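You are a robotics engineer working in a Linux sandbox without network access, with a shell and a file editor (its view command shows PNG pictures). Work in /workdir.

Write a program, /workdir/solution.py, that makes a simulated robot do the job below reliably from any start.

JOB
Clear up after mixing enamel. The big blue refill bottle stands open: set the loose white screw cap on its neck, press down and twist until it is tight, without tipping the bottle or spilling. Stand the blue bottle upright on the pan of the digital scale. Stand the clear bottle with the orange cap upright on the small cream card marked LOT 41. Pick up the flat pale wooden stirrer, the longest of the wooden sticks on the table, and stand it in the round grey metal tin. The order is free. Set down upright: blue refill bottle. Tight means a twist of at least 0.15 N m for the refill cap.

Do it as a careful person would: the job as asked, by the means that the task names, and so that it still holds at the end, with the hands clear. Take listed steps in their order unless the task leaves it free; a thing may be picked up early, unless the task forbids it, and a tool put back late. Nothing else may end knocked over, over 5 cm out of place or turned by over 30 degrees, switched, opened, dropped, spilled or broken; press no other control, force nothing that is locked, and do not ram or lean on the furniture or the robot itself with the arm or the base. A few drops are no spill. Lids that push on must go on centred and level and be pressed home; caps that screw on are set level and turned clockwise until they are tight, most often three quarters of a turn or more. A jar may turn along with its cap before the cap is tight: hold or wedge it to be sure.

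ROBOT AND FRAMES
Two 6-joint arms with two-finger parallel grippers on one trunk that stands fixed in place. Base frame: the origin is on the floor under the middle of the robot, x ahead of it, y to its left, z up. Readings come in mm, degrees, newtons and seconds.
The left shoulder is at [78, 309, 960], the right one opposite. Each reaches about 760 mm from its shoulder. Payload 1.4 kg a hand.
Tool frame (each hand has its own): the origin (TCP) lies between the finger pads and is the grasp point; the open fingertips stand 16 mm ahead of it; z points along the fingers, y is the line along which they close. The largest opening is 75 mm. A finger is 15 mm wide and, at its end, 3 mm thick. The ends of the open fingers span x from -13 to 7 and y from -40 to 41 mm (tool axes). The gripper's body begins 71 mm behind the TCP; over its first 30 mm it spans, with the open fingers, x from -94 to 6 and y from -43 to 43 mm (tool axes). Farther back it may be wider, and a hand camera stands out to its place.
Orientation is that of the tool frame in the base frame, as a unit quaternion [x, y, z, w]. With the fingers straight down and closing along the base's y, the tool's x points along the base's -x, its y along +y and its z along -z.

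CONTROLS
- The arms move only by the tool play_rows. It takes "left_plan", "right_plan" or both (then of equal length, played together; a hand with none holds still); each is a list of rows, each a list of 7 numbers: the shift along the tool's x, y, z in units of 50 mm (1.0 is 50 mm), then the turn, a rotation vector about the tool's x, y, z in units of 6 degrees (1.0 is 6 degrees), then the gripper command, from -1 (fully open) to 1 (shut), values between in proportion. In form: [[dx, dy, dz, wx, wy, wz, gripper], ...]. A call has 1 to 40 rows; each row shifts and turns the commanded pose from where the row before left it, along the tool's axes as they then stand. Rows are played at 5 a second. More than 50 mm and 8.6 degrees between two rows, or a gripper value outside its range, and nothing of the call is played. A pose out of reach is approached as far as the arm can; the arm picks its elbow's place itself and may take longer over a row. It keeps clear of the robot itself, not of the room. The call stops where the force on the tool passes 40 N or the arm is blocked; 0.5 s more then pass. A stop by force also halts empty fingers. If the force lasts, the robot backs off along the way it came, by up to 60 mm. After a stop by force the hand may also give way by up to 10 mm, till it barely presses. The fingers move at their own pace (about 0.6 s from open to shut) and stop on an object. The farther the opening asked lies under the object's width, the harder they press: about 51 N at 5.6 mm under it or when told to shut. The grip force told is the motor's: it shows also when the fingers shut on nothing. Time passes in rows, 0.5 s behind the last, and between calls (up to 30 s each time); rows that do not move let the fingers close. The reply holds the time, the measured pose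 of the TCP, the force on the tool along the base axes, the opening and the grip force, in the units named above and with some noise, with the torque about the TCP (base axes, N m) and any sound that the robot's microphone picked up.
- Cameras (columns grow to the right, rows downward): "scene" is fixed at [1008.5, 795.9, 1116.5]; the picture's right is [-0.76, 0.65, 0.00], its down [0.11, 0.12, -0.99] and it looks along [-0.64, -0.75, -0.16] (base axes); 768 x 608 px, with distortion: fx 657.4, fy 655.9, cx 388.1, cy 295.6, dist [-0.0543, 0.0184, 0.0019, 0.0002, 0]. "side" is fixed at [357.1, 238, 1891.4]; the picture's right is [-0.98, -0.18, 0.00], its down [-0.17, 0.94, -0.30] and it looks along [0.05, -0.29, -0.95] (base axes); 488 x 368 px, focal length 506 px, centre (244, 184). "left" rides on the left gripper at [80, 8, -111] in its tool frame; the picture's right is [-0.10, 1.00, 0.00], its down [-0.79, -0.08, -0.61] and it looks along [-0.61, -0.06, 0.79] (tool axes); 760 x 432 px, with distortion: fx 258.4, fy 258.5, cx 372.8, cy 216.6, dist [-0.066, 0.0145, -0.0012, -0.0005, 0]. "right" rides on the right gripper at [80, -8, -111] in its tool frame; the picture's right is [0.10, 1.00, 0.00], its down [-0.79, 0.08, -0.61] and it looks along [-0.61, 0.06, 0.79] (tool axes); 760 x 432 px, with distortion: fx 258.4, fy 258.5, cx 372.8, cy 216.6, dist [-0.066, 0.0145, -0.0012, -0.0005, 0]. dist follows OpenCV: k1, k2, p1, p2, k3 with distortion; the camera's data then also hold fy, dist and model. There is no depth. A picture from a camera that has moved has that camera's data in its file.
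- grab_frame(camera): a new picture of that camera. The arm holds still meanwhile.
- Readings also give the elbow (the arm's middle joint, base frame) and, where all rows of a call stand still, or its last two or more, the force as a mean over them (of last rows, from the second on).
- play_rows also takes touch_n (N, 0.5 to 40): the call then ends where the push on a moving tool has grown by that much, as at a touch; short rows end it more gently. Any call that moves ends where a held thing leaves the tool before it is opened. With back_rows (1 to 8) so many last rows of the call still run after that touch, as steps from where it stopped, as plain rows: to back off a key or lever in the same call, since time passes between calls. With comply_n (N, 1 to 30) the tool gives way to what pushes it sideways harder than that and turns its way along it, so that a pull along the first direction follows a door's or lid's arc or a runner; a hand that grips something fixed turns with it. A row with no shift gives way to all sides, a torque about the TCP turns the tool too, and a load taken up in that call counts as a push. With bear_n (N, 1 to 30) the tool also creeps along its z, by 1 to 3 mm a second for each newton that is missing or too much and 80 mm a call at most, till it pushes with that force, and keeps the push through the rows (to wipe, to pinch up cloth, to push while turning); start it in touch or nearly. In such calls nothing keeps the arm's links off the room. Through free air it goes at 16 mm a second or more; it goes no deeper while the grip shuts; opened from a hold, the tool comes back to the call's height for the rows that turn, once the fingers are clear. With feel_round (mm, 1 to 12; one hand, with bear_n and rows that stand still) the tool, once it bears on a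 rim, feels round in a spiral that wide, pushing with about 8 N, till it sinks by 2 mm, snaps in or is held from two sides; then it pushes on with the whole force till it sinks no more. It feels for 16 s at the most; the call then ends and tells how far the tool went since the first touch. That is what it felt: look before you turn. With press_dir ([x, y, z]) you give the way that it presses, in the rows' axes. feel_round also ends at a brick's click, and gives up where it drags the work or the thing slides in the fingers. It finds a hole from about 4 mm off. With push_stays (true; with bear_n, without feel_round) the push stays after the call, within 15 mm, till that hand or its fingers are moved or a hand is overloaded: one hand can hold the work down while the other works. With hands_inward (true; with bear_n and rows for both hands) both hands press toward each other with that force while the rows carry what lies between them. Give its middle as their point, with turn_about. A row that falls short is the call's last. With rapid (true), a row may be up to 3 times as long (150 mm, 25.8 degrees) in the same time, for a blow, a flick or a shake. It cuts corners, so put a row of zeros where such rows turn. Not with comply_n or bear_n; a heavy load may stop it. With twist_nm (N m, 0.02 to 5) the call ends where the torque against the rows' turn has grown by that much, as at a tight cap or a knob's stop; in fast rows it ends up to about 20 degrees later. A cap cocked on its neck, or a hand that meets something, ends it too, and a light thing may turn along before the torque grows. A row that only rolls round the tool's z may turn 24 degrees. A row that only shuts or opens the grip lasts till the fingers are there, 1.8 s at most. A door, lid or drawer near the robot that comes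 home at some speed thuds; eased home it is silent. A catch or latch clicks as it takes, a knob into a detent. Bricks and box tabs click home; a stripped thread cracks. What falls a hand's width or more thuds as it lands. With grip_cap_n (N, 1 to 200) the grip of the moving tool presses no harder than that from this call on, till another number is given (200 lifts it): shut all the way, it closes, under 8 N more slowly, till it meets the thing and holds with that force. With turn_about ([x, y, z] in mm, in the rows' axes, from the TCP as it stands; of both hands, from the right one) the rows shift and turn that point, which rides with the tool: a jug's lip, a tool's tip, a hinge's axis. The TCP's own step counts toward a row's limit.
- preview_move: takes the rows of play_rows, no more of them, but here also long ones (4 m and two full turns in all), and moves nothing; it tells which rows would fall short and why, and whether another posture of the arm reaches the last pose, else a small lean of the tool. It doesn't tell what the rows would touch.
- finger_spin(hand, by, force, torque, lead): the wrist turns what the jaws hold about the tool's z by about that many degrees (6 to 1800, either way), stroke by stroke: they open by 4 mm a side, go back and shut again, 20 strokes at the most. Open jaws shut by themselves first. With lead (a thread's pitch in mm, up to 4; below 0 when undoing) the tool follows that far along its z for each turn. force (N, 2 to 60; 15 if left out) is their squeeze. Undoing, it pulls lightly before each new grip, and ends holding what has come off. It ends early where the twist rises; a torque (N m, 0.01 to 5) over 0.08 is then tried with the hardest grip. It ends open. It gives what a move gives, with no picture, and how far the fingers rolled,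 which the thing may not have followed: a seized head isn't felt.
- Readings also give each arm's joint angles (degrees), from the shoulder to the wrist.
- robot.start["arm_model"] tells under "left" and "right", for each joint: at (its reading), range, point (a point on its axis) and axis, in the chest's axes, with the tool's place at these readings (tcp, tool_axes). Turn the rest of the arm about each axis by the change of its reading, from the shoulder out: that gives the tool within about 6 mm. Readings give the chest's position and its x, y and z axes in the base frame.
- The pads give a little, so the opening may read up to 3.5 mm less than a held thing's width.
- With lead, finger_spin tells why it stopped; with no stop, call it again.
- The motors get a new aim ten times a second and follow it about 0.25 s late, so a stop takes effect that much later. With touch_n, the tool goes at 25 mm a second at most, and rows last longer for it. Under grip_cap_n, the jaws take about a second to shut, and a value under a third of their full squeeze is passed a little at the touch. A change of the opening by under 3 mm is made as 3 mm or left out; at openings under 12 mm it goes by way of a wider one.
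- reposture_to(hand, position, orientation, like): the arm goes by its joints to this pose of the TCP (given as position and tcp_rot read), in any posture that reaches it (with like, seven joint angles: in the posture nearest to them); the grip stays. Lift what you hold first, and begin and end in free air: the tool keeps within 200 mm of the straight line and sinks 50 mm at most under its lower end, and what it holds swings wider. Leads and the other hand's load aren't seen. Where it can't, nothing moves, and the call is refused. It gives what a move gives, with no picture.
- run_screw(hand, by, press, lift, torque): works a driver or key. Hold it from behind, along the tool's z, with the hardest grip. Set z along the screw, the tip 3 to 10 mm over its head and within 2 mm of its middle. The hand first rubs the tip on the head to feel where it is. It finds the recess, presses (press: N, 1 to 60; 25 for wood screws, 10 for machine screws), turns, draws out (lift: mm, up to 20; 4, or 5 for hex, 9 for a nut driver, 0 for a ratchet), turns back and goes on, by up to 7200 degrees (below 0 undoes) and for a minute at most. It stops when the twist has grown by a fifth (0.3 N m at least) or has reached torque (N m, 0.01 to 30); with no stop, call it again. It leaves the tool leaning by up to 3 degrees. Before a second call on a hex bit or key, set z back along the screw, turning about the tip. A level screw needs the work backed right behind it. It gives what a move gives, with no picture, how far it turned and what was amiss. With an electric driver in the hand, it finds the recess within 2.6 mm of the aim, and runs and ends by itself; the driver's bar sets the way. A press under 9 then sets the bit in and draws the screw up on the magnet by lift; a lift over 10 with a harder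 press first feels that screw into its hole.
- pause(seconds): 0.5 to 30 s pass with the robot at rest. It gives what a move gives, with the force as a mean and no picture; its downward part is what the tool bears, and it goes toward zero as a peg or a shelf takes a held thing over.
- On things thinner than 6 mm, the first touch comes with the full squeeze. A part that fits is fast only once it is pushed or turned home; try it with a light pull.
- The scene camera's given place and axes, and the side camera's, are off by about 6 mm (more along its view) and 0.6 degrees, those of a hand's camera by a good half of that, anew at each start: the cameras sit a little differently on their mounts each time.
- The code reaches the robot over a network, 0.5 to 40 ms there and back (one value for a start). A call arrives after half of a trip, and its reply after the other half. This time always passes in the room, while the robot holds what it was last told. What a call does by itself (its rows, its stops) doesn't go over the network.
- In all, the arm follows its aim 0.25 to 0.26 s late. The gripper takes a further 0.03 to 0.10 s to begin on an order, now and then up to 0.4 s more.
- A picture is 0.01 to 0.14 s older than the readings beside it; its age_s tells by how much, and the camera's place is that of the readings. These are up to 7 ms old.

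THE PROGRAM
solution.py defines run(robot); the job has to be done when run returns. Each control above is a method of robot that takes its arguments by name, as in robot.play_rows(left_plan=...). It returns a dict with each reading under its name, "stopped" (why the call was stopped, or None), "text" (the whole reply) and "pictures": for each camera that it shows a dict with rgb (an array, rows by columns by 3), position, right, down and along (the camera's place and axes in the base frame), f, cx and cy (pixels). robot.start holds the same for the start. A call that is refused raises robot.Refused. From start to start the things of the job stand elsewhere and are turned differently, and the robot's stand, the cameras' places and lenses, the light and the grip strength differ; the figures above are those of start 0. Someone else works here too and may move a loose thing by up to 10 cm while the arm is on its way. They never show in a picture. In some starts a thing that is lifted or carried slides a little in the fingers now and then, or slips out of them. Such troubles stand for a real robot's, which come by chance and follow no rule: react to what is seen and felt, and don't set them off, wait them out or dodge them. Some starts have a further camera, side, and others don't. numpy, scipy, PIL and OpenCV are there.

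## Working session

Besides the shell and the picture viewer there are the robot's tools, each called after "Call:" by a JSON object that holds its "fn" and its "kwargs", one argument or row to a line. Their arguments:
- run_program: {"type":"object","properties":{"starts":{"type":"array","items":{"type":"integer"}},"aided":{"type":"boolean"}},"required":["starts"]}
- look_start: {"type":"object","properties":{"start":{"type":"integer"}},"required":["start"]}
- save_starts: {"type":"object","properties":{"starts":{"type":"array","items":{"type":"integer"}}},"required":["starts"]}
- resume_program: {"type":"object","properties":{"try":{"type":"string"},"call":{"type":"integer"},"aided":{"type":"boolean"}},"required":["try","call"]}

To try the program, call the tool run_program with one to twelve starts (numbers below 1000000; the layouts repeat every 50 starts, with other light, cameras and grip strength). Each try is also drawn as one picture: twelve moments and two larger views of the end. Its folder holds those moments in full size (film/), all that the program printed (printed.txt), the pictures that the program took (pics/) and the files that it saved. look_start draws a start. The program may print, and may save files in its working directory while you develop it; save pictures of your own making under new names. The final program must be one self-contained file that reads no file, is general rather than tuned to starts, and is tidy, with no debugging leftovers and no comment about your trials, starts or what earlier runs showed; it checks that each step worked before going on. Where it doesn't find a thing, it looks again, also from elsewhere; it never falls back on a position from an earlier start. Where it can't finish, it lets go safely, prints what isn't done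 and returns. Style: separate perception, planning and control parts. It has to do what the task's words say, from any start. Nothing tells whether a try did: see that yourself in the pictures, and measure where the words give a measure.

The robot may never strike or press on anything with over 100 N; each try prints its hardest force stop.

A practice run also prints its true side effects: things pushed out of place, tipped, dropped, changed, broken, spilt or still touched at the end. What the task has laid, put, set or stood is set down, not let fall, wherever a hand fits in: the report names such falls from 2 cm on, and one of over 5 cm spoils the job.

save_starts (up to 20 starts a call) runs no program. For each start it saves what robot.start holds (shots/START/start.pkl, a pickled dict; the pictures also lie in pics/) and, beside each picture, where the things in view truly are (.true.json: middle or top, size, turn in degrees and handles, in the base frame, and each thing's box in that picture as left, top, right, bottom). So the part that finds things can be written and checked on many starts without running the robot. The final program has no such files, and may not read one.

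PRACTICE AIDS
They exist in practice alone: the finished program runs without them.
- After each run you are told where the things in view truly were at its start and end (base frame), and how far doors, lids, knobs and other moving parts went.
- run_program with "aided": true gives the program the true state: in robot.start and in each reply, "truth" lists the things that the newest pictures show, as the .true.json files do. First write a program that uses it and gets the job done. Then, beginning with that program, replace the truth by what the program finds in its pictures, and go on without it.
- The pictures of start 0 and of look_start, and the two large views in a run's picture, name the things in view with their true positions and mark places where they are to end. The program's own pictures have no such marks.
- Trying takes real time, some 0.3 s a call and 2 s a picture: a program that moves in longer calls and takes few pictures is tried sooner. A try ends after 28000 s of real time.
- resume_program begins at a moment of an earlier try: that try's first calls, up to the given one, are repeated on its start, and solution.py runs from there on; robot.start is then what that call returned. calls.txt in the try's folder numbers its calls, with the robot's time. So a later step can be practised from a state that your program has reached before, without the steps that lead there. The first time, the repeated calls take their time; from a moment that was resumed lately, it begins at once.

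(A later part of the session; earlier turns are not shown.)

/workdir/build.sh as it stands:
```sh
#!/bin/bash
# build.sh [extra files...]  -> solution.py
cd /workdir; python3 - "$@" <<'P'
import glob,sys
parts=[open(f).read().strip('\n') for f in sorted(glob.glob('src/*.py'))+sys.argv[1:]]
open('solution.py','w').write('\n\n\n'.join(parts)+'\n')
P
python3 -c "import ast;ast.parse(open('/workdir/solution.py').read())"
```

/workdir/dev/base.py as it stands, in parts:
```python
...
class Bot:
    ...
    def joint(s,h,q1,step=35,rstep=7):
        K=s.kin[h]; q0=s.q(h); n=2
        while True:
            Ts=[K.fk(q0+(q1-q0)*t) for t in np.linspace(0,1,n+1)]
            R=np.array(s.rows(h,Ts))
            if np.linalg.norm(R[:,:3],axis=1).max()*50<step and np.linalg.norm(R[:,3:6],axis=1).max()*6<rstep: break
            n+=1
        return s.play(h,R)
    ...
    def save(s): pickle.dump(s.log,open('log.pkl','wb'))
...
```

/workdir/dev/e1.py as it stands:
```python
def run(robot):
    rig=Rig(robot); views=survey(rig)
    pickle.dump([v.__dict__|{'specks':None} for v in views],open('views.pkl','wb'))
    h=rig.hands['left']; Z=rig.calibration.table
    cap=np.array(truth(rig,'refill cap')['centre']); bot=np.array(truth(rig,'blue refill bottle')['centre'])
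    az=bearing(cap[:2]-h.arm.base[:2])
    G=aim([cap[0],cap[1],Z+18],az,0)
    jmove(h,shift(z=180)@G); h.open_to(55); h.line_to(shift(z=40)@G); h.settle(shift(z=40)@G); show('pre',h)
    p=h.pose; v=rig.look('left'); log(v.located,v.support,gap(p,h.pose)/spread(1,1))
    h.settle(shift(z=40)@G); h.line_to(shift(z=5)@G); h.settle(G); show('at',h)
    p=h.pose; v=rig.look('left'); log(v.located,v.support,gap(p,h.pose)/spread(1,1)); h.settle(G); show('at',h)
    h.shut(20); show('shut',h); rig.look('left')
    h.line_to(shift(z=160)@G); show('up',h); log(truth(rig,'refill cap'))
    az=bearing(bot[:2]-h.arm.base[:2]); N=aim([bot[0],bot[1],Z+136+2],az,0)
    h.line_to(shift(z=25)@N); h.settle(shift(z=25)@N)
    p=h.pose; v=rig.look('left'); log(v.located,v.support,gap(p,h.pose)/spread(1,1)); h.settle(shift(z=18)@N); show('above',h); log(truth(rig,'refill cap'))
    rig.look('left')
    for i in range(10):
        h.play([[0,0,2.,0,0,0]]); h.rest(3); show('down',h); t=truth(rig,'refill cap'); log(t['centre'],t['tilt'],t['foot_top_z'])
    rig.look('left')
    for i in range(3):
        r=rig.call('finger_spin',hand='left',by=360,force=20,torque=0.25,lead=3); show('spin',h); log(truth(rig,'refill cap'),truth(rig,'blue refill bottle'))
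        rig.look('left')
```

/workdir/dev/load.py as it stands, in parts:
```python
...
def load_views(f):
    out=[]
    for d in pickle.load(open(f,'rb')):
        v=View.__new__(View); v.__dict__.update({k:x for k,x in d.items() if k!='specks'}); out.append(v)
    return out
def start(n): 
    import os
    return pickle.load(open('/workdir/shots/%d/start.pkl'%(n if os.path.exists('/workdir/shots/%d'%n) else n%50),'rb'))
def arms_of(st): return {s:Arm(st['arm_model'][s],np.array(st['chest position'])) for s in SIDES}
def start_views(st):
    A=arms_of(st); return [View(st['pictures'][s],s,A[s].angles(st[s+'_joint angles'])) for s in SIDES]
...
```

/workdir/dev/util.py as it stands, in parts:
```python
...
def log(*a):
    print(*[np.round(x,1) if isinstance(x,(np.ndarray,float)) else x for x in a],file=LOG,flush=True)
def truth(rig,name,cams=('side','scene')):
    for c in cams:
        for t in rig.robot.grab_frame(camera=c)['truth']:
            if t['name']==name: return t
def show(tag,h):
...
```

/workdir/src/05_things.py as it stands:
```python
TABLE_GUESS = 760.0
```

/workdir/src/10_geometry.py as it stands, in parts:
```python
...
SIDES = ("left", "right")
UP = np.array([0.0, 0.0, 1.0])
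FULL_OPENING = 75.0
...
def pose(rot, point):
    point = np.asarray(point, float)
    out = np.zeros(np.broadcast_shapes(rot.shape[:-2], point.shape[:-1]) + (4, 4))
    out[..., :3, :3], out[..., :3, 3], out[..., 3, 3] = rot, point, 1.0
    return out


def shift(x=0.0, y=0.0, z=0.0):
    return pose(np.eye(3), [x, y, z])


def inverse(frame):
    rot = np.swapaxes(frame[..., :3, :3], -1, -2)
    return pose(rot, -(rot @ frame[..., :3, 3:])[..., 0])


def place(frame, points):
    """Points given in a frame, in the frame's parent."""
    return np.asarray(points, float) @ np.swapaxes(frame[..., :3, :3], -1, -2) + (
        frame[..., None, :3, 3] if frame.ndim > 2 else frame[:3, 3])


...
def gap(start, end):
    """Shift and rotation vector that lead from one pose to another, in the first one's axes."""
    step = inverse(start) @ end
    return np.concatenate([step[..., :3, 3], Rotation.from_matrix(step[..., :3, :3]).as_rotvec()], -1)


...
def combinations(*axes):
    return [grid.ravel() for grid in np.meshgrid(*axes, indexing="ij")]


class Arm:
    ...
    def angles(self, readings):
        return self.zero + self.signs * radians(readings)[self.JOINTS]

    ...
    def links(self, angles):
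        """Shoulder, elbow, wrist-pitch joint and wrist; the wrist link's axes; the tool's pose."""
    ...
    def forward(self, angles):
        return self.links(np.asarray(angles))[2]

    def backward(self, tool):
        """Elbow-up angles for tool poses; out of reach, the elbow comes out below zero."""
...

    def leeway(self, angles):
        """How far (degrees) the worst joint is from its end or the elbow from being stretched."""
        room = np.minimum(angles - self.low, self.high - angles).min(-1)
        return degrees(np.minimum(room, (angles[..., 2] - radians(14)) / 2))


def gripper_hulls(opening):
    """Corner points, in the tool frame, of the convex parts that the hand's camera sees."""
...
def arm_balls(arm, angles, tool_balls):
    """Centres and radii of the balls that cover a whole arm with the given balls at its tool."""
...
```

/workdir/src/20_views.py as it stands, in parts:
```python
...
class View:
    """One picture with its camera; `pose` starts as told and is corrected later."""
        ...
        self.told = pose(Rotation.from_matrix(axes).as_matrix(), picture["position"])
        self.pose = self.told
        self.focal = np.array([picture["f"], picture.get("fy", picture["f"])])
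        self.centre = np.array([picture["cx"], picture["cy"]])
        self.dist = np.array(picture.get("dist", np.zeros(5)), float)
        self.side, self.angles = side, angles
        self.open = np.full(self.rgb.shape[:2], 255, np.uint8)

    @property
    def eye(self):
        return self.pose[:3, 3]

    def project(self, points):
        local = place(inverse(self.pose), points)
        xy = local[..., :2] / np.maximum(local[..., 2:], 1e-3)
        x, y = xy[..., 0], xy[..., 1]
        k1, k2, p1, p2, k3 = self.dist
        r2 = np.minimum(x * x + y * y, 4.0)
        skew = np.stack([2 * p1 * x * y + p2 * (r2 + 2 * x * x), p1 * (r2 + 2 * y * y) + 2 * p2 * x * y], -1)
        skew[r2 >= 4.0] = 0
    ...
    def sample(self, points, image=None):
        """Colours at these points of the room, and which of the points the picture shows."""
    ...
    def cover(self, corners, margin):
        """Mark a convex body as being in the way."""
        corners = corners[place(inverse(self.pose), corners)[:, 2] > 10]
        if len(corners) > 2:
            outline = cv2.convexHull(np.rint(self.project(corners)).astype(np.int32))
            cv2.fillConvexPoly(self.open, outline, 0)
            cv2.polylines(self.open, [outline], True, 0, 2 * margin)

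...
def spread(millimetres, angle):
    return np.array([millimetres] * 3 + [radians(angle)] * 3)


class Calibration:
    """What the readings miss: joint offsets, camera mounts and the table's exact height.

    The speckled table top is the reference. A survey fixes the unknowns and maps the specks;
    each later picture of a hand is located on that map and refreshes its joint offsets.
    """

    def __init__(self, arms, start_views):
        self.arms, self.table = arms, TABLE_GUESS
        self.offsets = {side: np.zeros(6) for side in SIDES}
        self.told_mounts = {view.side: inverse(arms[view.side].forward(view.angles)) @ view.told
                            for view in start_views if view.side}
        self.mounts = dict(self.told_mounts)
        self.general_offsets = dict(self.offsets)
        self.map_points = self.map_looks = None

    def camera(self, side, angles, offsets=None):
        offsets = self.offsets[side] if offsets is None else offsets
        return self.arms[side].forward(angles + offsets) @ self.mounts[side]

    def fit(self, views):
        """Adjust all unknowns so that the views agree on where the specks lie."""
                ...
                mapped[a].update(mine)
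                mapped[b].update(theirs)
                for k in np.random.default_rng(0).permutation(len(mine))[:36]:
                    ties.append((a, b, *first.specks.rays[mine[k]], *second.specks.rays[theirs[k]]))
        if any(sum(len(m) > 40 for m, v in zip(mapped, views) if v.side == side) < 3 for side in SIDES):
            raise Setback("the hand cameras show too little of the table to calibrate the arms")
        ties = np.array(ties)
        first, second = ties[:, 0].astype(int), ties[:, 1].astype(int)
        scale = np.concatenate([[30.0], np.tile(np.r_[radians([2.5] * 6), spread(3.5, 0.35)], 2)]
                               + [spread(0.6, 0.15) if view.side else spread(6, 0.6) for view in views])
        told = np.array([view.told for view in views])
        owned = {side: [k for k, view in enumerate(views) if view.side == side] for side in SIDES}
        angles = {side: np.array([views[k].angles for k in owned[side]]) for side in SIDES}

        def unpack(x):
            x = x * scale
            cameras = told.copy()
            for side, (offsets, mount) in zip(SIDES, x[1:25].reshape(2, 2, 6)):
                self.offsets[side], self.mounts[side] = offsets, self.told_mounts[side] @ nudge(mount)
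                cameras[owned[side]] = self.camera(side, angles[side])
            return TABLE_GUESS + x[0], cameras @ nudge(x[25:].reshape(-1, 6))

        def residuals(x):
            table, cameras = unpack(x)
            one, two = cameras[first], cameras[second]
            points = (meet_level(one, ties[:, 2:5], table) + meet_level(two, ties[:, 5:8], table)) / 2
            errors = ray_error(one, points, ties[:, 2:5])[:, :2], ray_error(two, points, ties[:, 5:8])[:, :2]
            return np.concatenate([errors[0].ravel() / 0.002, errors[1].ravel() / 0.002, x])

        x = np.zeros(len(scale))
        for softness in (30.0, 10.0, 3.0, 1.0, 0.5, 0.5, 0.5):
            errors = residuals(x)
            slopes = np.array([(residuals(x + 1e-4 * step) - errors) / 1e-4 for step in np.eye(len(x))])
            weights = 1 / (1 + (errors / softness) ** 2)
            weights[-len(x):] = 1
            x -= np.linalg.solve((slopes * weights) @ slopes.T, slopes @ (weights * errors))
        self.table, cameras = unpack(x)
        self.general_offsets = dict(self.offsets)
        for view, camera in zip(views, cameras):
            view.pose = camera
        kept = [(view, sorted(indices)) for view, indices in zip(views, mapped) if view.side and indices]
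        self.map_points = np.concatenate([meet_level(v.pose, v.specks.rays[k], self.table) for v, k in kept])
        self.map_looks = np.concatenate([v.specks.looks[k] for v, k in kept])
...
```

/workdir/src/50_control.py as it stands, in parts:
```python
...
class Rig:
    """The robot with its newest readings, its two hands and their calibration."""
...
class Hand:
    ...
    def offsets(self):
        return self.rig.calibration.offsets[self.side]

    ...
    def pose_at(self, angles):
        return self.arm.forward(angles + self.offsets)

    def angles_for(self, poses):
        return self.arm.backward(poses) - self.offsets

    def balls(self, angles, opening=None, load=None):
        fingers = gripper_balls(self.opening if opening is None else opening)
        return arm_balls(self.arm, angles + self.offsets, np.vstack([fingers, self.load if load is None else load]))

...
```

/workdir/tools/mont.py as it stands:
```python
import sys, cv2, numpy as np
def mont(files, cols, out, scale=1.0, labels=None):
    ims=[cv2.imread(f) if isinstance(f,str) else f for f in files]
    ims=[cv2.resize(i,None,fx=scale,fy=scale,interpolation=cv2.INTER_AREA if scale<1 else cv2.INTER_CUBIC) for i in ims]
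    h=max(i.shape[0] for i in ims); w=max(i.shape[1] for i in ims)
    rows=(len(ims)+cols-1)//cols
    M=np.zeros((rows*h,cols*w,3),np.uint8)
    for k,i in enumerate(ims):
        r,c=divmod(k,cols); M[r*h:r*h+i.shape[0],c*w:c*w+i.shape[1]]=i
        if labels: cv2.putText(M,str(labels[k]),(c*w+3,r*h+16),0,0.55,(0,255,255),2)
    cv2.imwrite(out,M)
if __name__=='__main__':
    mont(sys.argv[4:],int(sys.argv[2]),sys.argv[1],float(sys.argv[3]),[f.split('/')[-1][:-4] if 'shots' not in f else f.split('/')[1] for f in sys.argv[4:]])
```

View /workdir/view/a.png

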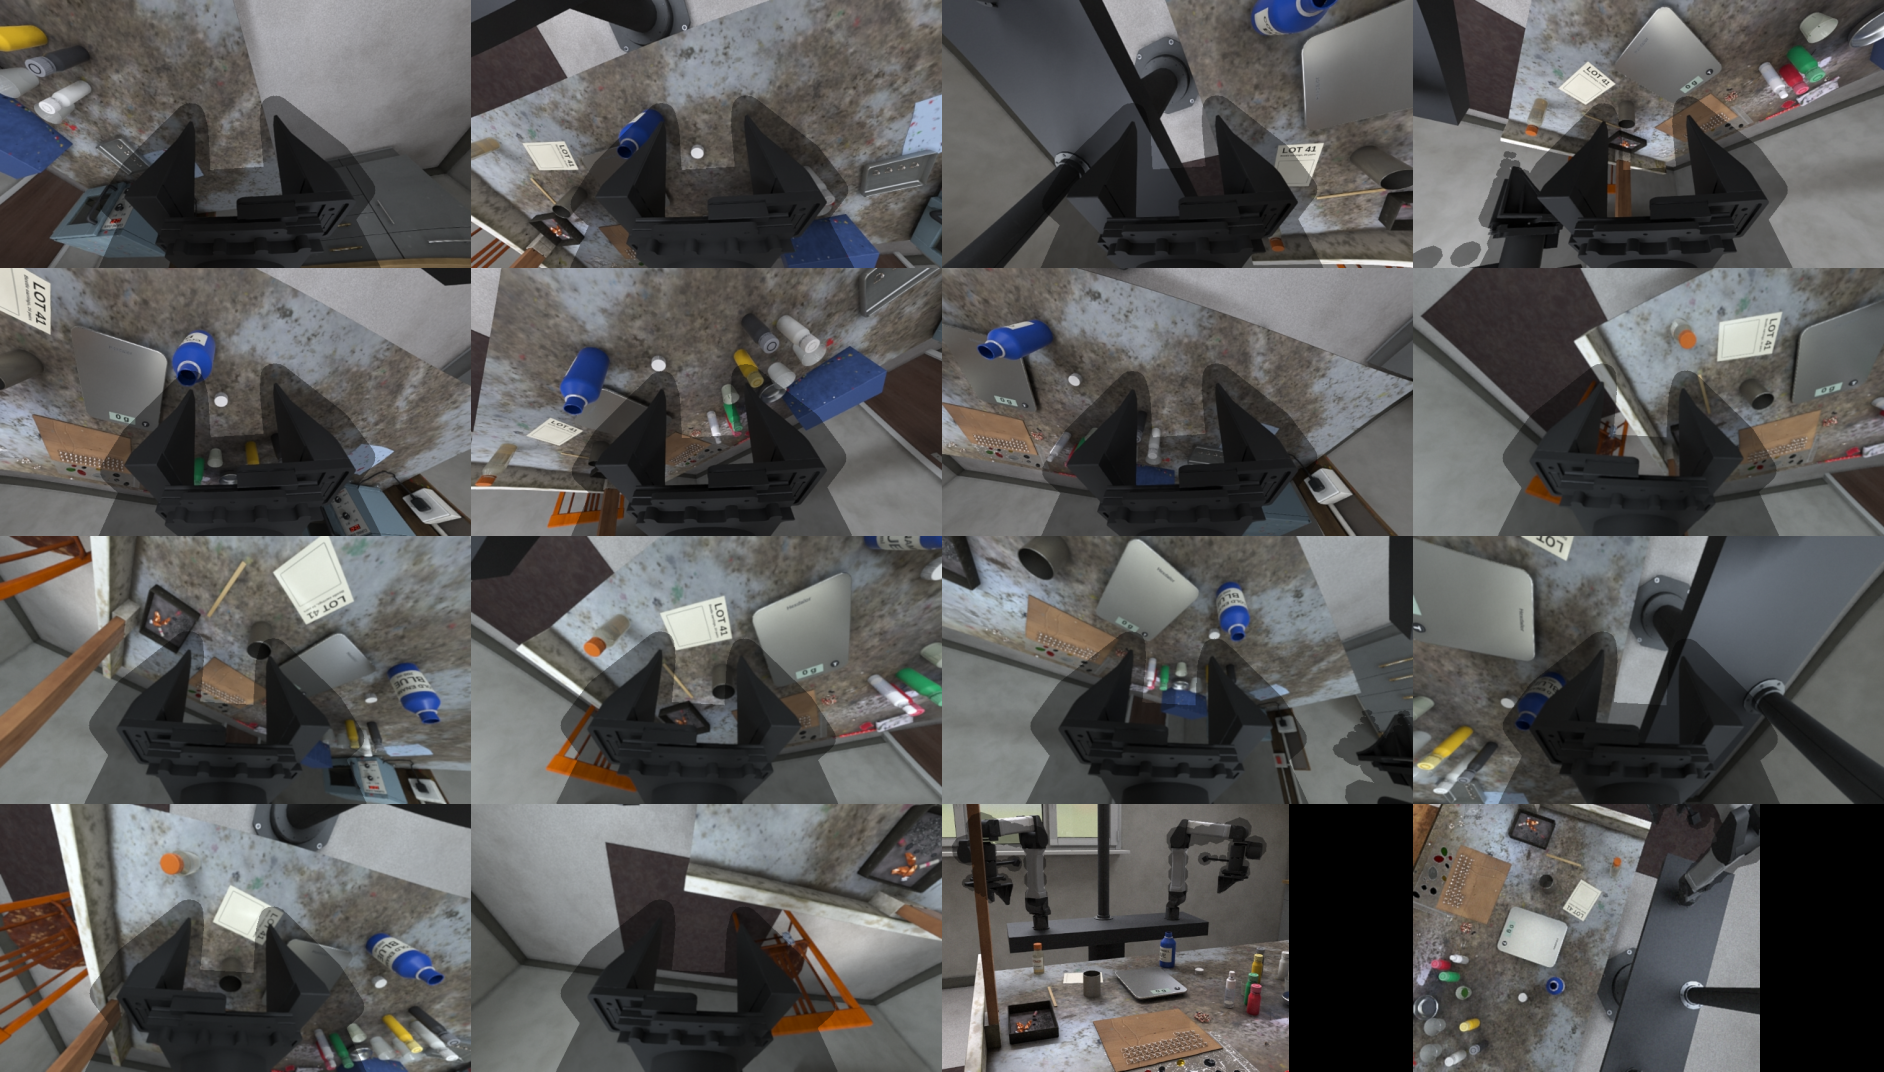

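```bash
cd /tmp; cat > /workdir/dev/edges.py <<'E'
import sys; sys.path.insert(0,'/workdir/dev')
from load import *
# reference finger outline from well calibrated runs
res=[]
for n in (0,2,7):
    st=start(n); A=arms_of(st); lg=pickle.load(open(f'/workdir/runs/006_start{n}/log.pkl','rb')); vs=[]
    for l in lg:
        if l['cam'] in SIDES:
            s=l['cam']; v=View(l['pic'],s,A[s].angles(l['read'][s+'_joint angles'])); T=A[s].forward(v.angles)
            for c in gripper_hulls(75): v.cover(place(T,c),20)
            vs.append(v)
    cal=Calibration(A,start_views(st)); cal.fit(vs)
    print(n,cal.table,[(degrees(cal.offsets[s]),gap(cal.told_mounts[s],cal.mounts[s])/spread(1,1)) for s in SIDES])
    for s in SIDES:
        V=[v for v in vs if v.side==s]; med=np.median([cv2.cvtColor(v.rgb,cv2.COLOR_RGB2GRAY) for v in V],0).astype(np.float32)
        res.append((n,s,med,cal.mounts[s],V[0].__dict__|{'specks':None}))
pickle.dump(res,open('/workdir/dev/edges.pkl','wb'))
E
time python3 /workdir/dev/edges.py; cat > /workdir/dev/edges2.py <<'E'
import sys; sys.path.insert(0,'/workdir/dev')
from load import *
res=pickle.load(open('/workdir/dev/edges.pkl','rb'))
zs=np.array([13,10,5,0,-5,-10,-15,-20,-25,-30,-35,-40.])
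for n,s,med,M,d in res:
    v=View.__new__(View); v.__dict__.update(d); v.pose=M
    for sg in(-1,1):
        out=[];inn=[]
        for z in zs:
            ys=np.arange(0,27,.05); g=v.sample(np.c_[ys*0+7,sg*(37.5+ys),ys*0+z],med)[0]; dg=np.convolve(g,np.r_[np.ones(14),0,-np.ones(14)],'same'); dg[:20]=0; dg[-20:]=0; out.append(ys[dg.argmax()])
            x=-7-(15-z)*0.8; ys=np.arange(5,-7,-.05); g=v.sample(np.c_[ys*0+x,sg*(37.5+ys),ys*0+z],med)[0]; dg=np.convolve(g,np.r_[np.ones(14),0,-np.ones(14)],'same'); dg[:20]=0; dg[-20:]=0; inn.append(ys[dg.argmax()])
        z=np.arange(8,24,.05); g=v.sample(np.c_[z*0+7,z*0+sg*38.5,z],med)[0]; dg=np.convolve(g,np.r_[np.ones(14),0,-np.ones(14)],'same'); dg[:20]=0; dg[-20:]=0
        print(n,s[0],sg,np.array(out),np.array(inn),round(z[dg.argmax()],1))
E
python3 /workdir/dev/edges2.py
```

```text
0 750.7530851838133 [(array([-0.3,  0.5,  0.7, -1.4, -3.6,  2.8]), array([ 3.7, -0.7,  5.8,  0.2, -0.1, -0.1])), (array([ 1.1,  0.5,  0.4, -3.3,  0.2, -3.5]), array([ 3.6,  1.4, -5.7,  0.2,  0.2,  0. ]))]
2 758.4495627459353 [(array([-1.8,  0.2, -0.4, -2.3, -1.9,  2.4]), array([ 0.7, -0.2, -2.2,  0.1,  0.5,  0.4])), (array([-2.1, -0.3,  1.3, -0.6, -2.2,  1.8]), array([-3.6,  4.7,  2.1,  0.1,  0.1,  0.2]))]
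7 764.9408741731942 [(array([ 2. , -0. ,  0.1,  2.7,  2.2, -0.2]), array([0.9, 3.3, 1.4, 0.1, 0.1, 0. ])), (array([ 0.8,  0.1, -0.1, -0.9, -0.6,  1.5]), array([ 2.7,  3.4, -2.6,  0. , -0. , -0.1]))]
0 l -1 [ 3.1  3.5  4.4  5.4  6.2  7.3  9.  11.  13.1 15.4 17.5 19.6] [0.4 0.4 0.4 0.3 0.4 0.9 0.9 1.3 1.4 1.6 1.7 2. ] 16.0
0 l 1 [ 3.6  4.2  5.1  6.   6.8  7.8  9.2 11.3 13.4 15.4 17.2 19.5] [ 1.1  1.1  0.9  1.   1.   1.3  1.5  1.6  1.8  1.9 -0.6  1.9] 13.6
0 r -1 [ 4.   4.5  5.4  6.3  7.2  8.1 10.  12.2 14.1 16.2 18.2 20.5] [0.8 0.8 0.7 0.9 1.  1.2 1.5 1.6 1.7 1.4 2.6 0.8] 16.1
0 r 1 [ 3.8  4.2  5.2  6.2  6.9  8.   9.8 11.9 14.  16.  18.2 20.3] [0.6 0.6 0.5 0.6 0.7 0.8 1.  1.2 1.4 1.5 1.7 2. ] 16.2
2 l -1 [ 2.1  2.8  3.6  4.4  5.2  6.5  7.6  9.8 11.8 14.  16.2 18.2] [0.5 0.6 0.5 0.4 0.6 0.8 1.  1.2 1.4 1.5 1.7 2. ] 13.6
2 l 1 [ 3.2  3.6  4.4  5.2  6.2  7.2  8.4 10.3 12.5 14.6 16.7 18.8] [ 1.   1.1  1.   1.   1.1  1.4  1.6  1.8  2.   2.1 -3.9 -3.5] 12.4
2 r -1 [17.3  3.   3.9  4.7  5.7  6.6  7.5  9.6 11.7 13.7 15.8 17.9] [ 1.   0.9  0.7  0.5  0.8  1.   1.1  1.5  1.7  1.8 -3.7  2.5] 11.6
2 r 1 [ 3.   3.1  4.   4.8  5.7  6.7  7.8  9.7 11.9 14.1 16.2 18.2] [1.4 1.3 1.1 1.1 1.3 1.4 1.6 1.8 2.  2.1 2.2 2.5] 12.1
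7 l -1 [ 7.7  1.9  2.7  3.6  4.4  5.3  6.2  8.2 10.  12.3 14.5 16.7] [0.5 0.5 0.4 0.3 0.5 0.6 0.8 0.9 1.1 1.3 1.6 1.7] 11.1
7 l 1 [19.1  2.6  3.5  4.5  5.4  6.2  7.1  8.8 11.  13.2 15.2 17.2] [ 0.9  0.9  0.7  0.8  0.9  1.   1.3  1.3  1.6  1.9 -1.   3.1] 10.8
7 r -1 [ 5.9 10.8  2.3  3.1  4.1  5.1  5.9  7.2  9.2 11.5 13.5 15.6] [ 0.6  0.5  0.4  0.3  0.5  0.8  1.   1.2  1.3  1.5  1.8 -3.1] 9.0
7 r 1 [ 5.9  2.9  3.2  4.1  5.1  5.8  6.7  8.  10.1 12.  14.2 16.2] [1.9 1.9 1.9 1.7 1.8 2.  2.2 2.2 2.3 2.5 2.7 2.8] 9.0
real	1m52.768s
user	2m3.064s
sys	0m5.728s
```

```bash
cd /tmp; cat > /workdir/dev/edges3.py <<'E'
import sys; sys.path.insert(0,'/workdir/dev')
from load import *
np.set_printoptions(precision=2)
res=pickle.load(open('/workdir/dev/edges.pkl','rb'))
n,s,med,M,d=res[1]; v=View.__new__(View); v.__dict__.update(d)
ims={w:cv2.imread(f'/workdir/runs/005_start0/pics/{f}_right.png',0).astype(np.float32) for w,f in((75,'046'),(38,'053'),(0,'051'))}
ims[75]=med
zs=np.array([13,10,5,0,-5,-10,-15,-20,-25,-30,-35,-40.])
ref=np.array([3.8,4.2,5.2,6.2,6.9,8.,9.8,11.9,14.,16.,18.2,20.3])
def edge(P,t,im):
    g=np.log(v.sample(P,im)[0]+10); g=np.minimum(g,np.median(g[:len(g)//4])+.35); g=v.sample(P,im)[0]
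    lo=np.median(g[:len(g)//5]); hi=np.median(g[-len(g)//4:])
    if hi-lo<15: return np.nan
    k=np.argmax(g>(lo+hi)/2); return t[k]
def meas(x):
    v.pose=shift(*x)@M; out=np.zeros((3,2,len(zs)))
    for a,(w,im) in enumerate(ims.items()):
        for b,sg in enumerate((-1,1)):
            for c,z in enumerate(zs):
                ys=ref[c]+np.arange(-2,2,.02); out[a,b,c]=edge(np.c_[ys*0+7.3,sg*(w/2+ys),ys*0+z],ys,im)
    z=np.arange(12,20,.02); tip=[edge(np.c_[z*0+7.3,z*0+sg*(w/2+1.3),z],z,ims[w]) for w,sg in((75,-1),(75,1),(0,1))]
    return out,np.array(tip)
def f(x):
    o,t=meas(x); return np.array([np.nanmedian(o[0]-o[2]),np.nanmedian(o[:,0]-o[:,1]),t[2]-16])
x=np.zeros(3)
for it in range(4):
    r=f(x); Jm=np.array([(f(x+.4*e)-r)/.4 for e in np.eye(3)]).T; x-=np.linalg.solve(Jm,r); print(x,r)
o,t=meas(x); print(o,t); print(np.nanmean(o,(0,1)))
inn=[]
for sg in(-1,1):
    ys=np.arange(3.5,-2,-.02); inn.append([edge(np.c_[ys*0-7-(15-z)*.8,sg*(37.5+ys),ys*0+z],ys,med) for z in zs])
print(np.array(inn))
A=arms_of(start(0)); cal=Calibration(A,start_views(start(0))); print(gap(cal.told_mounts['right'],v.pose)/spread(1,1))
E
python3 /workdir/dev/edges3.py
```

```text
[-2.45  0.25  4.97] [ 1.17  0.25 -0.36]
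[-2.76  0.29  5.06] [0.16 0.04 0.42]
[-2.93  0.28  5.41] [ 0.06 -0.02 -0.  ]
[-3.09  0.31  5.64] [0.06 0.03 0.02]
[[[ 2.42  2.78  3.74   nan  5.5   6.7   8.48 10.48 12.6  14.54 16.78 18.94]
  [ 2.36  2.76  3.78  4.8   5.52  6.58  8.48 10.48 12.66 14.76 16.88 18.96]]

 [[ 2.74  3.38  4.02  4.9   5.74  6.98  9.06 10.84 12.96 15.14 17.2  19.08]
  [ 2.66  3.06  4.04  4.96  5.72   nan  8.86 10.96 13.06 15.12 17.2  19.64]]

 [[ 2.34  3.    3.82  5.08  5.56  6.5   8.44 10.52 12.56 14.6  16.84 18.98]
  [ 2.32  2.82  3.72  4.78  5.44   nan 10.34 10.54 12.58 14.68 16.8  18.94]]] [16.02 16.14 15.96]
[ 2.47  2.97  3.85  4.9   5.58  6.69  8.94 10.64 12.74 14.81 16.95 19.09]
[[-0.88 -0.82 -1.04 -0.8  -0.6  -0.48 -0.26 -0.02  0.2    nan   nan   nan]
 [-0.74 -0.78 -0.76 -0.74 -0.62 -0.48 -0.32 -0.14 -0.    0.22  0.44   nan]]
[3.57 0.35 0.7  0.15 0.24 0.  ]
```

```bash
cd /tmp; cat > /workdir/dev/edges4.py <<'E'
import sys; sys.path.insert(0,'/workdir/dev')
from load import *
np.set_printoptions(precision=2)
zs=np.array([13,10,5,0,-5,-10,-15,-20,-25,-30,-35,-40.])
def model(outer,inner,tip):
    P=[];N=[]
    z=np.arange(13,-40,-2.)
    for sg in(-1,1):
        P+=[(7.3,sg*(37.5+y),a) for y,a in zip(np.interp(-z,-zs,outer),z)]; N+=[(0,sg,0)]*len(z)
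        zi=z[z>-22]; P+=[(-7-(15-a)*.8,sg*(37.5+y),a) for y,a in zip(np.interp(-zi,-zs,inner),zi)]; N+=[(0,-sg,0)]*len(zi)
        P+=[(7.3,sg*38.7,tip)]*6; N+=[(0,0,1.3)]*6
    return np.array(P),np.array(N,float)
def fit(v,img,M,P,N):
    v.pose=M; t=np.zeros(3); g=np.log(img+10)
    for step,n,w in((1.5,8,1.5),(.6,4,.8),(.2,4,.6)):
        c=t+np.array(combinations(*[np.arange(-n,n+1)*step]*3)).T
        s=np.clip(v.sample(P+N*w-c[:,None],g)[0]-v.sample(P-N*w-c[:,None],g)[0],-1,1).mean(1); t=c[s.argmax()]
    return t,s.max()
if __name__=='__main__':
    P,N=model([2.4,2.8,3.76,4.75,5.5,6.64,8.48,10.48,12.63,14.65,16.83,18.95],[-.8,-.8,-.8,-.76,-.6,-.48,-.3,-.08,.1,.25,.44,.6],16.05)
    out=[]
    for d in glob.glob('/workdir/shots/*'):
        st=pickle.load(open(d+'/start.pkl','rb'))
        for s,v in zip(SIDES,start_views(st)):
            M=inverse(pose(Rotation.from_quat(st[s+'_tcp_rot']).as_matrix(),st[s+'_position']))@v.told
            t,sc=fit(v,cv2.cvtColor(v.rgb,cv2.COLOR_RGB2GRAY).astype(np.float32),M,P,N); out.append([s=='left',*t,*(M[:3,:3].T@t),sc,*M[:3,3]])
    out=np.array(out); np.save('/workdir/dev/mounts.npy',out)
    for k in(0,1): o=out[out[:,0]==k]; print(o.mean(0),'\n',np.median(o,0),'\n',o.std(0),'\n',o.min(0),'\n',o.max(0))
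E
python3 /workdir/dev/edges4.py
```

```text
[   0.     -1.19    0.79    5.06    0.67   -2.1     4.77    0.57   80.39   -7.87 -110.87] 
 [   0.     -0.6     0.9     5.3     0.67   -1.76    4.68    0.57   80.4    -7.91 -110.89] 
 [0.   3.32 2.57 3.88 2.53 2.08 4.69 0.09 0.32 0.27 0.31] 
 [   0.     -9.9    -5.3    -3.9    -5.67   -7.16   -5.94    0.38   78.78   -8.45 -111.25] 
 [   0.      4.3     6.4    14.6     6.32    1.82   14.5     0.79   80.97   -7.29 -108.7 ]
[   1.     -1.13   -0.15    5.51   -0.04   -2.47    5.06    0.48   80.43    7.82 -110.81] 
 [   1.     -1.15    0.      5.9     0.05   -2.31    5.24    0.49   80.41    7.79 -110.84] 
 [0.   3.01 2.46 2.97 2.45 2.2  3.62 0.08 0.71 0.6  0.3 ] 
 [   1.     -7.7    -6.     -4.1    -5.59  -10.94   -5.99    0.32   78.51    6.75 -111.32] 
 [   1.     10.3     4.5    13.      4.93    1.89   12.07    0.64   81.54    8.81 -109.23]
```

```bash
cd /workdir; python3 - <<'E'
import re
p='src/10_geometry.py'; s=open(p).read()
s=s.replace('''    def leeway(self, angles):''','''    def levers(self, angles):
        """The lever (mm) with which the hand's weight turns each joint."""
        joints, link, tool = self.links(angles)
        weight = tool[..., :3, 3] + tool[..., :3, :3] @ np.array([-38.0, 0, -130])
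        axes = np.stack([link[..., 1]] * 4 + [link[..., 0], tool[..., :3, 2]], -2)
        levers = (axes * np.cross(weight[..., None, :] - joints[..., [0, 0, 1, 2, 3, 3], :], -UP)).sum(-1)
        return levers * [0, 1, 1, 1, 1, 1]

    def leeway(self, angles):''')
open(p,'w').write(s)
p='src/20_views.py'; s=open(p).read()
s=s.replace('''class Calibration:''','''def finger_outline():
    """Points on the open fingers' outline as the hand's camera sees it, with outward normals."""
    z = np.arange(8.0, -45, -2)
    outer = np.interp(-z, [-7.7, 0.3, 10.3, 15.3, 20.3, 45.3], [2.4, 3.76, 5.5, 6.64, 8.48, 18.95])
    inner = np.interp(-z, [-7.7, 5.3, 30.3], [-0.8, -0.76, 0.1])
    edges = [(8.4, y, h, 0, 1, 0) for y, h in zip(outer, z)] + [(8.4, 1.2, 10.75, 0, 0, 1.3)] * 6
    edges += [(-13.7 + 0.8 * h, y, h, 0, -1, 0) for y, h in zip(inner, z) if h > -27]
    edges = np.array(edges) + [0, FULL_OPENING / 2, 0, 0, 0, 0]
    edges = np.vstack([edges, edges * [1, -1, 1, 1, -1, 1]])
    return edges[:, :3], edges[:, 3:]


def tcp_in_camera(views, mount):
    """Where a hand's TCP lies in its camera's frame, from the open fingers' dark outline."""
    steady = np.median([cv2.cvtColor(view.rgb, cv2.COLOR_RGB2GRAY) for view in views], 0)
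    steady = np.log(steady + 10).astype(np.float32)
    points, normals = finger_outline()
    camera = copy.copy(views[0])
    camera.pose, best = mount, np.zeros(3)
    for step, count, width in ((1.5, 9, 1.5), (0.6, 4, 0.8), (0.2, 4, 0.6)):
        shifts = best + np.transpose(combinations(*[np.arange(-count, count + 1) * step] * 3))
        outside, inside = (camera.sample(points + way * normals + shifts[:, None], steady)[0]
                           for way in (width, -width))
        best = shifts[np.clip(outside - inside, -1, 1).mean(1).argmax()]
    return place(inverse(mount), best)


class Calibration:''')
s=s.replace('''        offsets = self.offsets[side] if offsets is None else offsets
        return self.arms[side].forward(angles + offsets) @ self.mounts[side]
''','''        return self.arms[side].forward(angles + self.error(side, angles, offsets)) @ self.mounts[side]

    def error(self, side, angles, offsets=None):
        """What has to be added to the angles as read: the offsets and the sag under the hand's weight."""
        levers = self.arms[side].levers(angles)
        sag = self.give * (levers - [0, 400, 280, 0, 0, 0]) + self.slack * np.tanh(levers / 8) * [0, 0, 0, 1, 1, 1]
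        return sag + (self.offsets[side] if offsets is None else offsets)
''')
s=s.replace('''        self.map_points = self.map_looks = None
''','''        self.map_points = self.map_looks = None
        self.give, self.slack = np.zeros(6), np.zeros(6)
''')
s=s.replace('''                               + [spread(0.6, 0.15) if''','''                               + [radians([0.003] * 6 + [0.3] * 6)]
                               + [spread(0.6, 0.15) if''')
s=s.replace('''            cameras = told.copy()
''','''            cameras = told.copy()
            self.give, self.slack = x[25:31], x[31:37]
''').replace("x[25:].reshape(-1, 6)","x[37:].reshape(-1, 6)")
s=s.replace('''
        def unpack(x):''','''        tcps = {side: tcp_in_camera([views[k] for k in owned[side]], self.told_mounts[side]) for side in SIDES}

        def unpack(x):''')
s=s.replace('''            return np.concatenate([errors[0].ravel() / 0.002, errors[1].ravel() / 0.002, x])''','''            fingers = [place(self.mounts[side], tcps[side]) / 0.4 for side in SIDES]
            return np.concatenate([errors[0].ravel() / 0.002, errors[1].ravel() / 0.002, *fingers, x])''').replace("weights[-len(x):] = 1","weights[-len(x) - 6:] = 1")
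s=s.replace("        self.general_offsets = dict(self.offsets)\n        for view, camera","        self.x=x;self.general_offsets = dict(self.offsets)\n        for view, camera")
open(p,'w').write(s)
p='src/05_things.py'; s=open(p).read()
E
sed -i '1i import copy\n' src/10_geometry.py
cat > dev/cal1.py <<'E'
import sys; sys.path.insert(0,'/workdir/dev')
from load import *
np.set_printoptions(precision=2)
for n in (0,2,7,5):
    st=start(n); A=arms_of(st); vs=[]
    if n!=5:
      for l in pickle.load(open(f'/workdir/runs/006_start{n}/log.pkl','rb')):
        if l['cam'] in SIDES:
            s=l['cam']; v=View(l['pic'],s,A[s].angles(l['read'][s+'_joint angles'])); T=A[s].forward(v.angles)
            for c in gripper_hulls(75): v.cover(place(T,c),20)
            vs.append(v)
      vs+=[View(st['pictures'][c]) for c in('side','scene')]
    else:
        vs=load_views('/workdir/runs/007_start5/views.pkl')
        for v in vs: v.pose=v.told
    cal=Calibration(A,start_views(st)); cal.fit(vs)
    print(n,cal.table,degrees(cal.give)*100,degrees(cal.slack),'rms',cal.x[37:].reshape(-1,6)[:-2].std(0),cal.x[-12:])
    for s in SIDES: print('   ',degrees(cal.offsets[s]),gap(cal.told_mounts[s],cal.mounts[s])/spread(1,1))
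E
time python3 dev/cal1.py
```

```text
0 753.1523322125655 [0.   0.08 0.06 0.24 0.03 0.01] [0.   0.   0.   0.09 0.32 0.13] rms [0.96 0.87 1.33 0.83 1.21 0.91] [-0.93 -0.13 -1.25 -0.07 -1.13 -1.8   1.68  0.59 -2.55  0.66 -1.59 -1.39]
    [-0.39  0.29  0.62 -1.3  -3.6   2.84] [ 3.29 -0.58  6.55  0.29 -0.05 -0.23]
    [ 1.16  0.29  0.23 -3.14  0.17 -3.49] [ 3.73  1.69 -5.15  0.09  0.2   0.03]
2 758.1972761234944 [0.   0.12 0.1  0.32 0.03 0.01] [0.   0.   0.   0.05 0.38 0.18] rms [0.72 0.63 0.8  0.92 1.09 0.65] [-0.82  0.83  0.52  0.56  0.29  1.92 -3.98 -0.66 -1.09 -0.1   1.25  0.58]
    [-1.81 -0.31 -0.02 -2.44 -1.9   2.53] [ 0.   -1.2  -0.17  0.25  0.58  0.19]
    [-2.   -0.52  1.26 -0.55 -2.17  1.83] [-3.62  3.43  3.81  0.08  0.13  0.23]
7 763.5059691435259 [ 0.    0.2  -0.25  0.6   0.03  0.02] [0.   0.   0.   0.22 0.37 0.26] rms [0.88 1.27 1.   1.06 1.39 0.72] [ 2.54  1.2  -0.24 -0.25 -0.18 -2.36  3.14 -2.16  2.91 -1.58 -1.14 -1.1 ]
    [ 1.91 -0.24  0.3   2.25  2.18  0.01] [ 0.43  1.89  2.97  0.22  0.19 -0.13]
    [ 0.75 -0.53  0.11 -0.82 -0.56  1.66] [ 2.52  0.02  0.51 -0.01 -0.06 -0.07]
5 760.3947486799722 [ 0.   -0.04  0.08  0.02 -0.01  0.  ] [ 0.    0.    0.    0.26 -0.19  0.03] rms [0.81 0.58 0.6  1.04 1.13 1.09] [ 0.76 -0.59  0.07  0.15 -0.27 -0.97  1.18  0.71 -1.77  0.44  0.39  0.15]
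    [-0.3   0.25 -0.22  2.64 -0.53  3.08] [ 1.04 -3.2  -0.53  0.03 -0.34 -0.44]
    [ 0.9  -0.28  0.26  2.2   2.94  5.38] [ 1.1  -2.   -6.68 -0.15  0.15  0.18]
real	2m25.808s
user	2m34.609s
sys	0m6.901s
```

```bash
cd /workdir; python3 - <<'E'
p='src/20_views.py'; s=open(p).read()
s=s.replace("        sag = self.give * (levers - [0, 400, 280, 0, 0, 0]) + self.slack * np.tanh(levers / 8) * [0, 0, 0, 1, 1, 1]\n",
"        sag = self.GIVE * (levers - self.USUAL_LEVERS) + self.SLACK * np.tanh(levers / 8)\n")
s=s.replace("        self.give, self.slack = np.zeros(6), np.zeros(6)\n","").replace("                               + [radians([0.003] * 6 + [0.3] * 6)]\n","").replace("            self.give, self.slack = x[25:31], x[31:37]\n","").replace("x[37:]","x[25:]").replace("self.x=x;","")
s=s.replace('''    def __init__(self, arms, start_views):''','''    USUAL_LEVERS = np.array([0, 400, 280, 0, 0, 0])
    GIVE = radians([0, 0.0008, 0.001, 0.003, 0.002, 0.002])
    SLACK = radians([0, 0, 0, 0.15, 0.2, 0.15])

    def __init__(self, arms, start_views):''').replace("[[30.0], np.tile","[[3.0], np.tile")
open(p,'w').write(s)
p='src/50_control.py'; s=open(p).read()
s=s.replace('''    @property
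    def offsets(self):
        return self.rig.calibration.offsets[self.side]
''','''    def error(self, angles):
        return self.rig.calibration.error(self.side, angles)
''').replace("self.arm.forward(angles + self.offsets)","self.arm.forward(angles + self.error(angles))").replace('''        return self.arm.backward(poses) - self.offsets
''','''        true = self.arm.backward(poses)
        return true - self.error(true - self.error(true))
''').replace("arm_balls(self.arm, angles + self.offsets,","arm_balls(self.arm, angles + self.error(angles),")
open(p,'w').write(s)
p='dev/util.py'; s=open(p).read()
s=s.replace("def truth(rig,name,cams=('side','scene')):","def truth(rig,name,cams=('left','right','side','scene')):").replace("            if t['name']==name: return t","            if t['name']==name: return {k:v for k,v in t.items() if k not in('box','size','name')}")
import re
s=re.sub(r"SURVEY=.*","SURVEY=[(-60,300,0,-20,1020),(-25,330,10,30,1000),(5,280,-5,0,1000),(8,440,25,-30,1000),(25,340,0,50,965),(32,500,35,20,1020),(52,350,-3,-35,970)]",s)
s+='''
def truth0(name):
    import glob,json,os
    n=int(os.getcwd().split('start')[-1])%50
    for d in glob.glob('/workdir/shots/*'):
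        if int(d.split('/')[-1])%50==n:
            for f in glob.glob(d+'/pics/*.true.json'):
                for t in json.load(open(f))['things']:
                    if t['name']==name: return t
def keep(rig,views):
    pickle.dump([v.__dict__|{'specks':None} for v in views],open('views.pkl','wb'))
    pickle.dump({k:v for k,v in rig.calibration.__dict__.items() if k!='arms'},open('cal.pkl','wb'))
def restore(robot,run):
    st=pickle.load(open('/workdir/shots/%d/start.pkl'%(int(run.split('start')[-1])%50),'rb'))
    now=robot.start; robot.start=st; rig=Rig(robot); rig.readings=now
    rig.calibration.__dict__.update(pickle.load(open('/workdir/runs/'+run+'/cal.pkl','rb')))
    for s,h in rig.hands.items(): h.command=1. if now[s+'_grip_force']>4 else 1-2*h.opening/75
    return rig
'''
open(p,'w').write(s)
p='dev/e1.py'; s=open(p).read()
s=s.replace("    pickle.dump([v.__dict__|{'specks':None} for v in views],open('views.pkl','wb'))","    keep(rig,views)").replace("cap=np.array(truth(rig,'refill cap')['centre']); bot=np.array(truth(rig,'blue refill bottle')['centre'])","cap=np.array(truth0('refill cap')['centre']); bot=np.array(truth0('blue refill bottle')['centre'])")
s=s.replace("t=truth(rig,'refill cap'); log(t['centre'],t['tilt'],t['foot_top_z'])","log(truth(rig,'refill cap'))")
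open(p,'w').write(s)
E
./build.sh dev/util.py dev/e1.py
```

```text
(no output)
```

Call:
{"fn": "run_program", "kwargs": {
  "starts": [5],
  "aided": true
}}

```text
start 5: the program crashed; ended at 58 s after 46 calls; force stops 0; side effects: none; picture: runs/008_start5/film.png
truly, at the start (base frame, mm): blue refill bottle middle [389.0, 115.0, 826.0], turned -7.0 degrees; digital scale pan top [512.0, -20.0, 778.0], turned 90.0 degrees; hardener bottle middle [320.0, -344.0, 814.0], turned 28.0 degrees; lot card middle [403.0, -207.0, 760.0], turned -13.0 degrees; wooden stirrer middle [520.0, -330.0, 762.0], turned 90.0 degrees; stick tin middle [539.0, -212.0, 795.0], turned 121.0 degrees; bottle cap middle [320.0, -344.0, 864.0], turned 28.0 degrees; bottle cap middle [565.0, 380.0, 852.0], turned 90.0 degrees; refill cap middle [490.0, 190.0, 768.0], turned 90.0 degrees; black enamel bottle middle [565.0, 380.0, 808.0], turned 90.0 degrees; bottle cap middle [620.0, 325.0, 852.0], turned 90.0 degrees; yellow enamel bottle middle [620.0, 325.0, 808.0], turned 90.0 degrees; bottle cap middle [625.0, 435.0, 852.0], turned 90.0 degrees; digital scale middle [530.0, -20.0, 769.0], turned 90.0 degrees; white enamel bottle middle [625.0, 435.0, 808.0], turned 90.0 degrees; cigarette butt middle [625.0, -390.0, 767.0], turned -20.0 degrees
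truly, at the end (base frame, mm): blue refill bottle middle [389.0, 115.0, 826.0], turned -7.0 degrees; digital scale pan top [512.0, -20.0, 778.0], turned 90.0 degrees; hardener bottle middle [320.0, -344.0, 814.0], turned 28.0 degrees; lot card middle [403.0, -207.0, 760.0], turned -13.0 degrees; wooden stirrer middle [520.0, -330.0, 762.0], turned 90.0 degrees; stick tin middle [539.0, -212.0, 795.0], turned 121.0 degrees; bottle cap middle [320.0, -344.0, 864.0], turned 28.0 degrees; bottle cap middle [565.0, 380.0, 852.0], turned 90.0 degrees; black enamel bottle middle [565.0, 380.0, 808.0], turned 90.0 degrees; bottle cap middle [625.0, 435.0, 852.0], turned 90.0 degrees
truly, parts that move: digital scale tare button slides from 0 (shut) to 2 (open) mm: -0 at the start, -0 to -0 on the way, -0 at the end; spray button slides from 0 (shut) to 5 (open) mm: -0 at the start, -0 to -0 on the way, -0 at the end
Traceback (most recent call last):
  File "solution.py", line 698, in run
    jmove(h,shift(z=180)@G); h.open_to(55); h.line_to(shift(z=40)@G); h.settle(shift(z=40)@G); show('pre',h)
    ~~~~~^^^^^^^^^^^^^^^^^^
  File "solution.py", line 655, in jmove
    q=h.angles_for(T); assert h.arm.leeway(q)>0,(degrees(q),h.arm.leeway(q))
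                              ^^^^^^^^^^^^^^^^^
AssertionError: (array([-14.13591336,  64.49705266,  -3.57500047, 116.55019098,
         0.57226768,  -3.03430484]), np.float64(-14.790452978223676))
```

```bash
cd /workdir; cat $(ls -d runs/* | tail -1)/log.txt
```

```text
fit 12.8 759.3 12555
left [-0.2  0.4 -0.2  2.4 -0.6  3. ] [ 1.1 -3.  -0.3  0.2 -0.5 -0.4]
right [ 0.8 -0.1  0.2  2.   3.   5.4] [ 1.  -1.9 -6.6 -0.   0.3  0.2]
```

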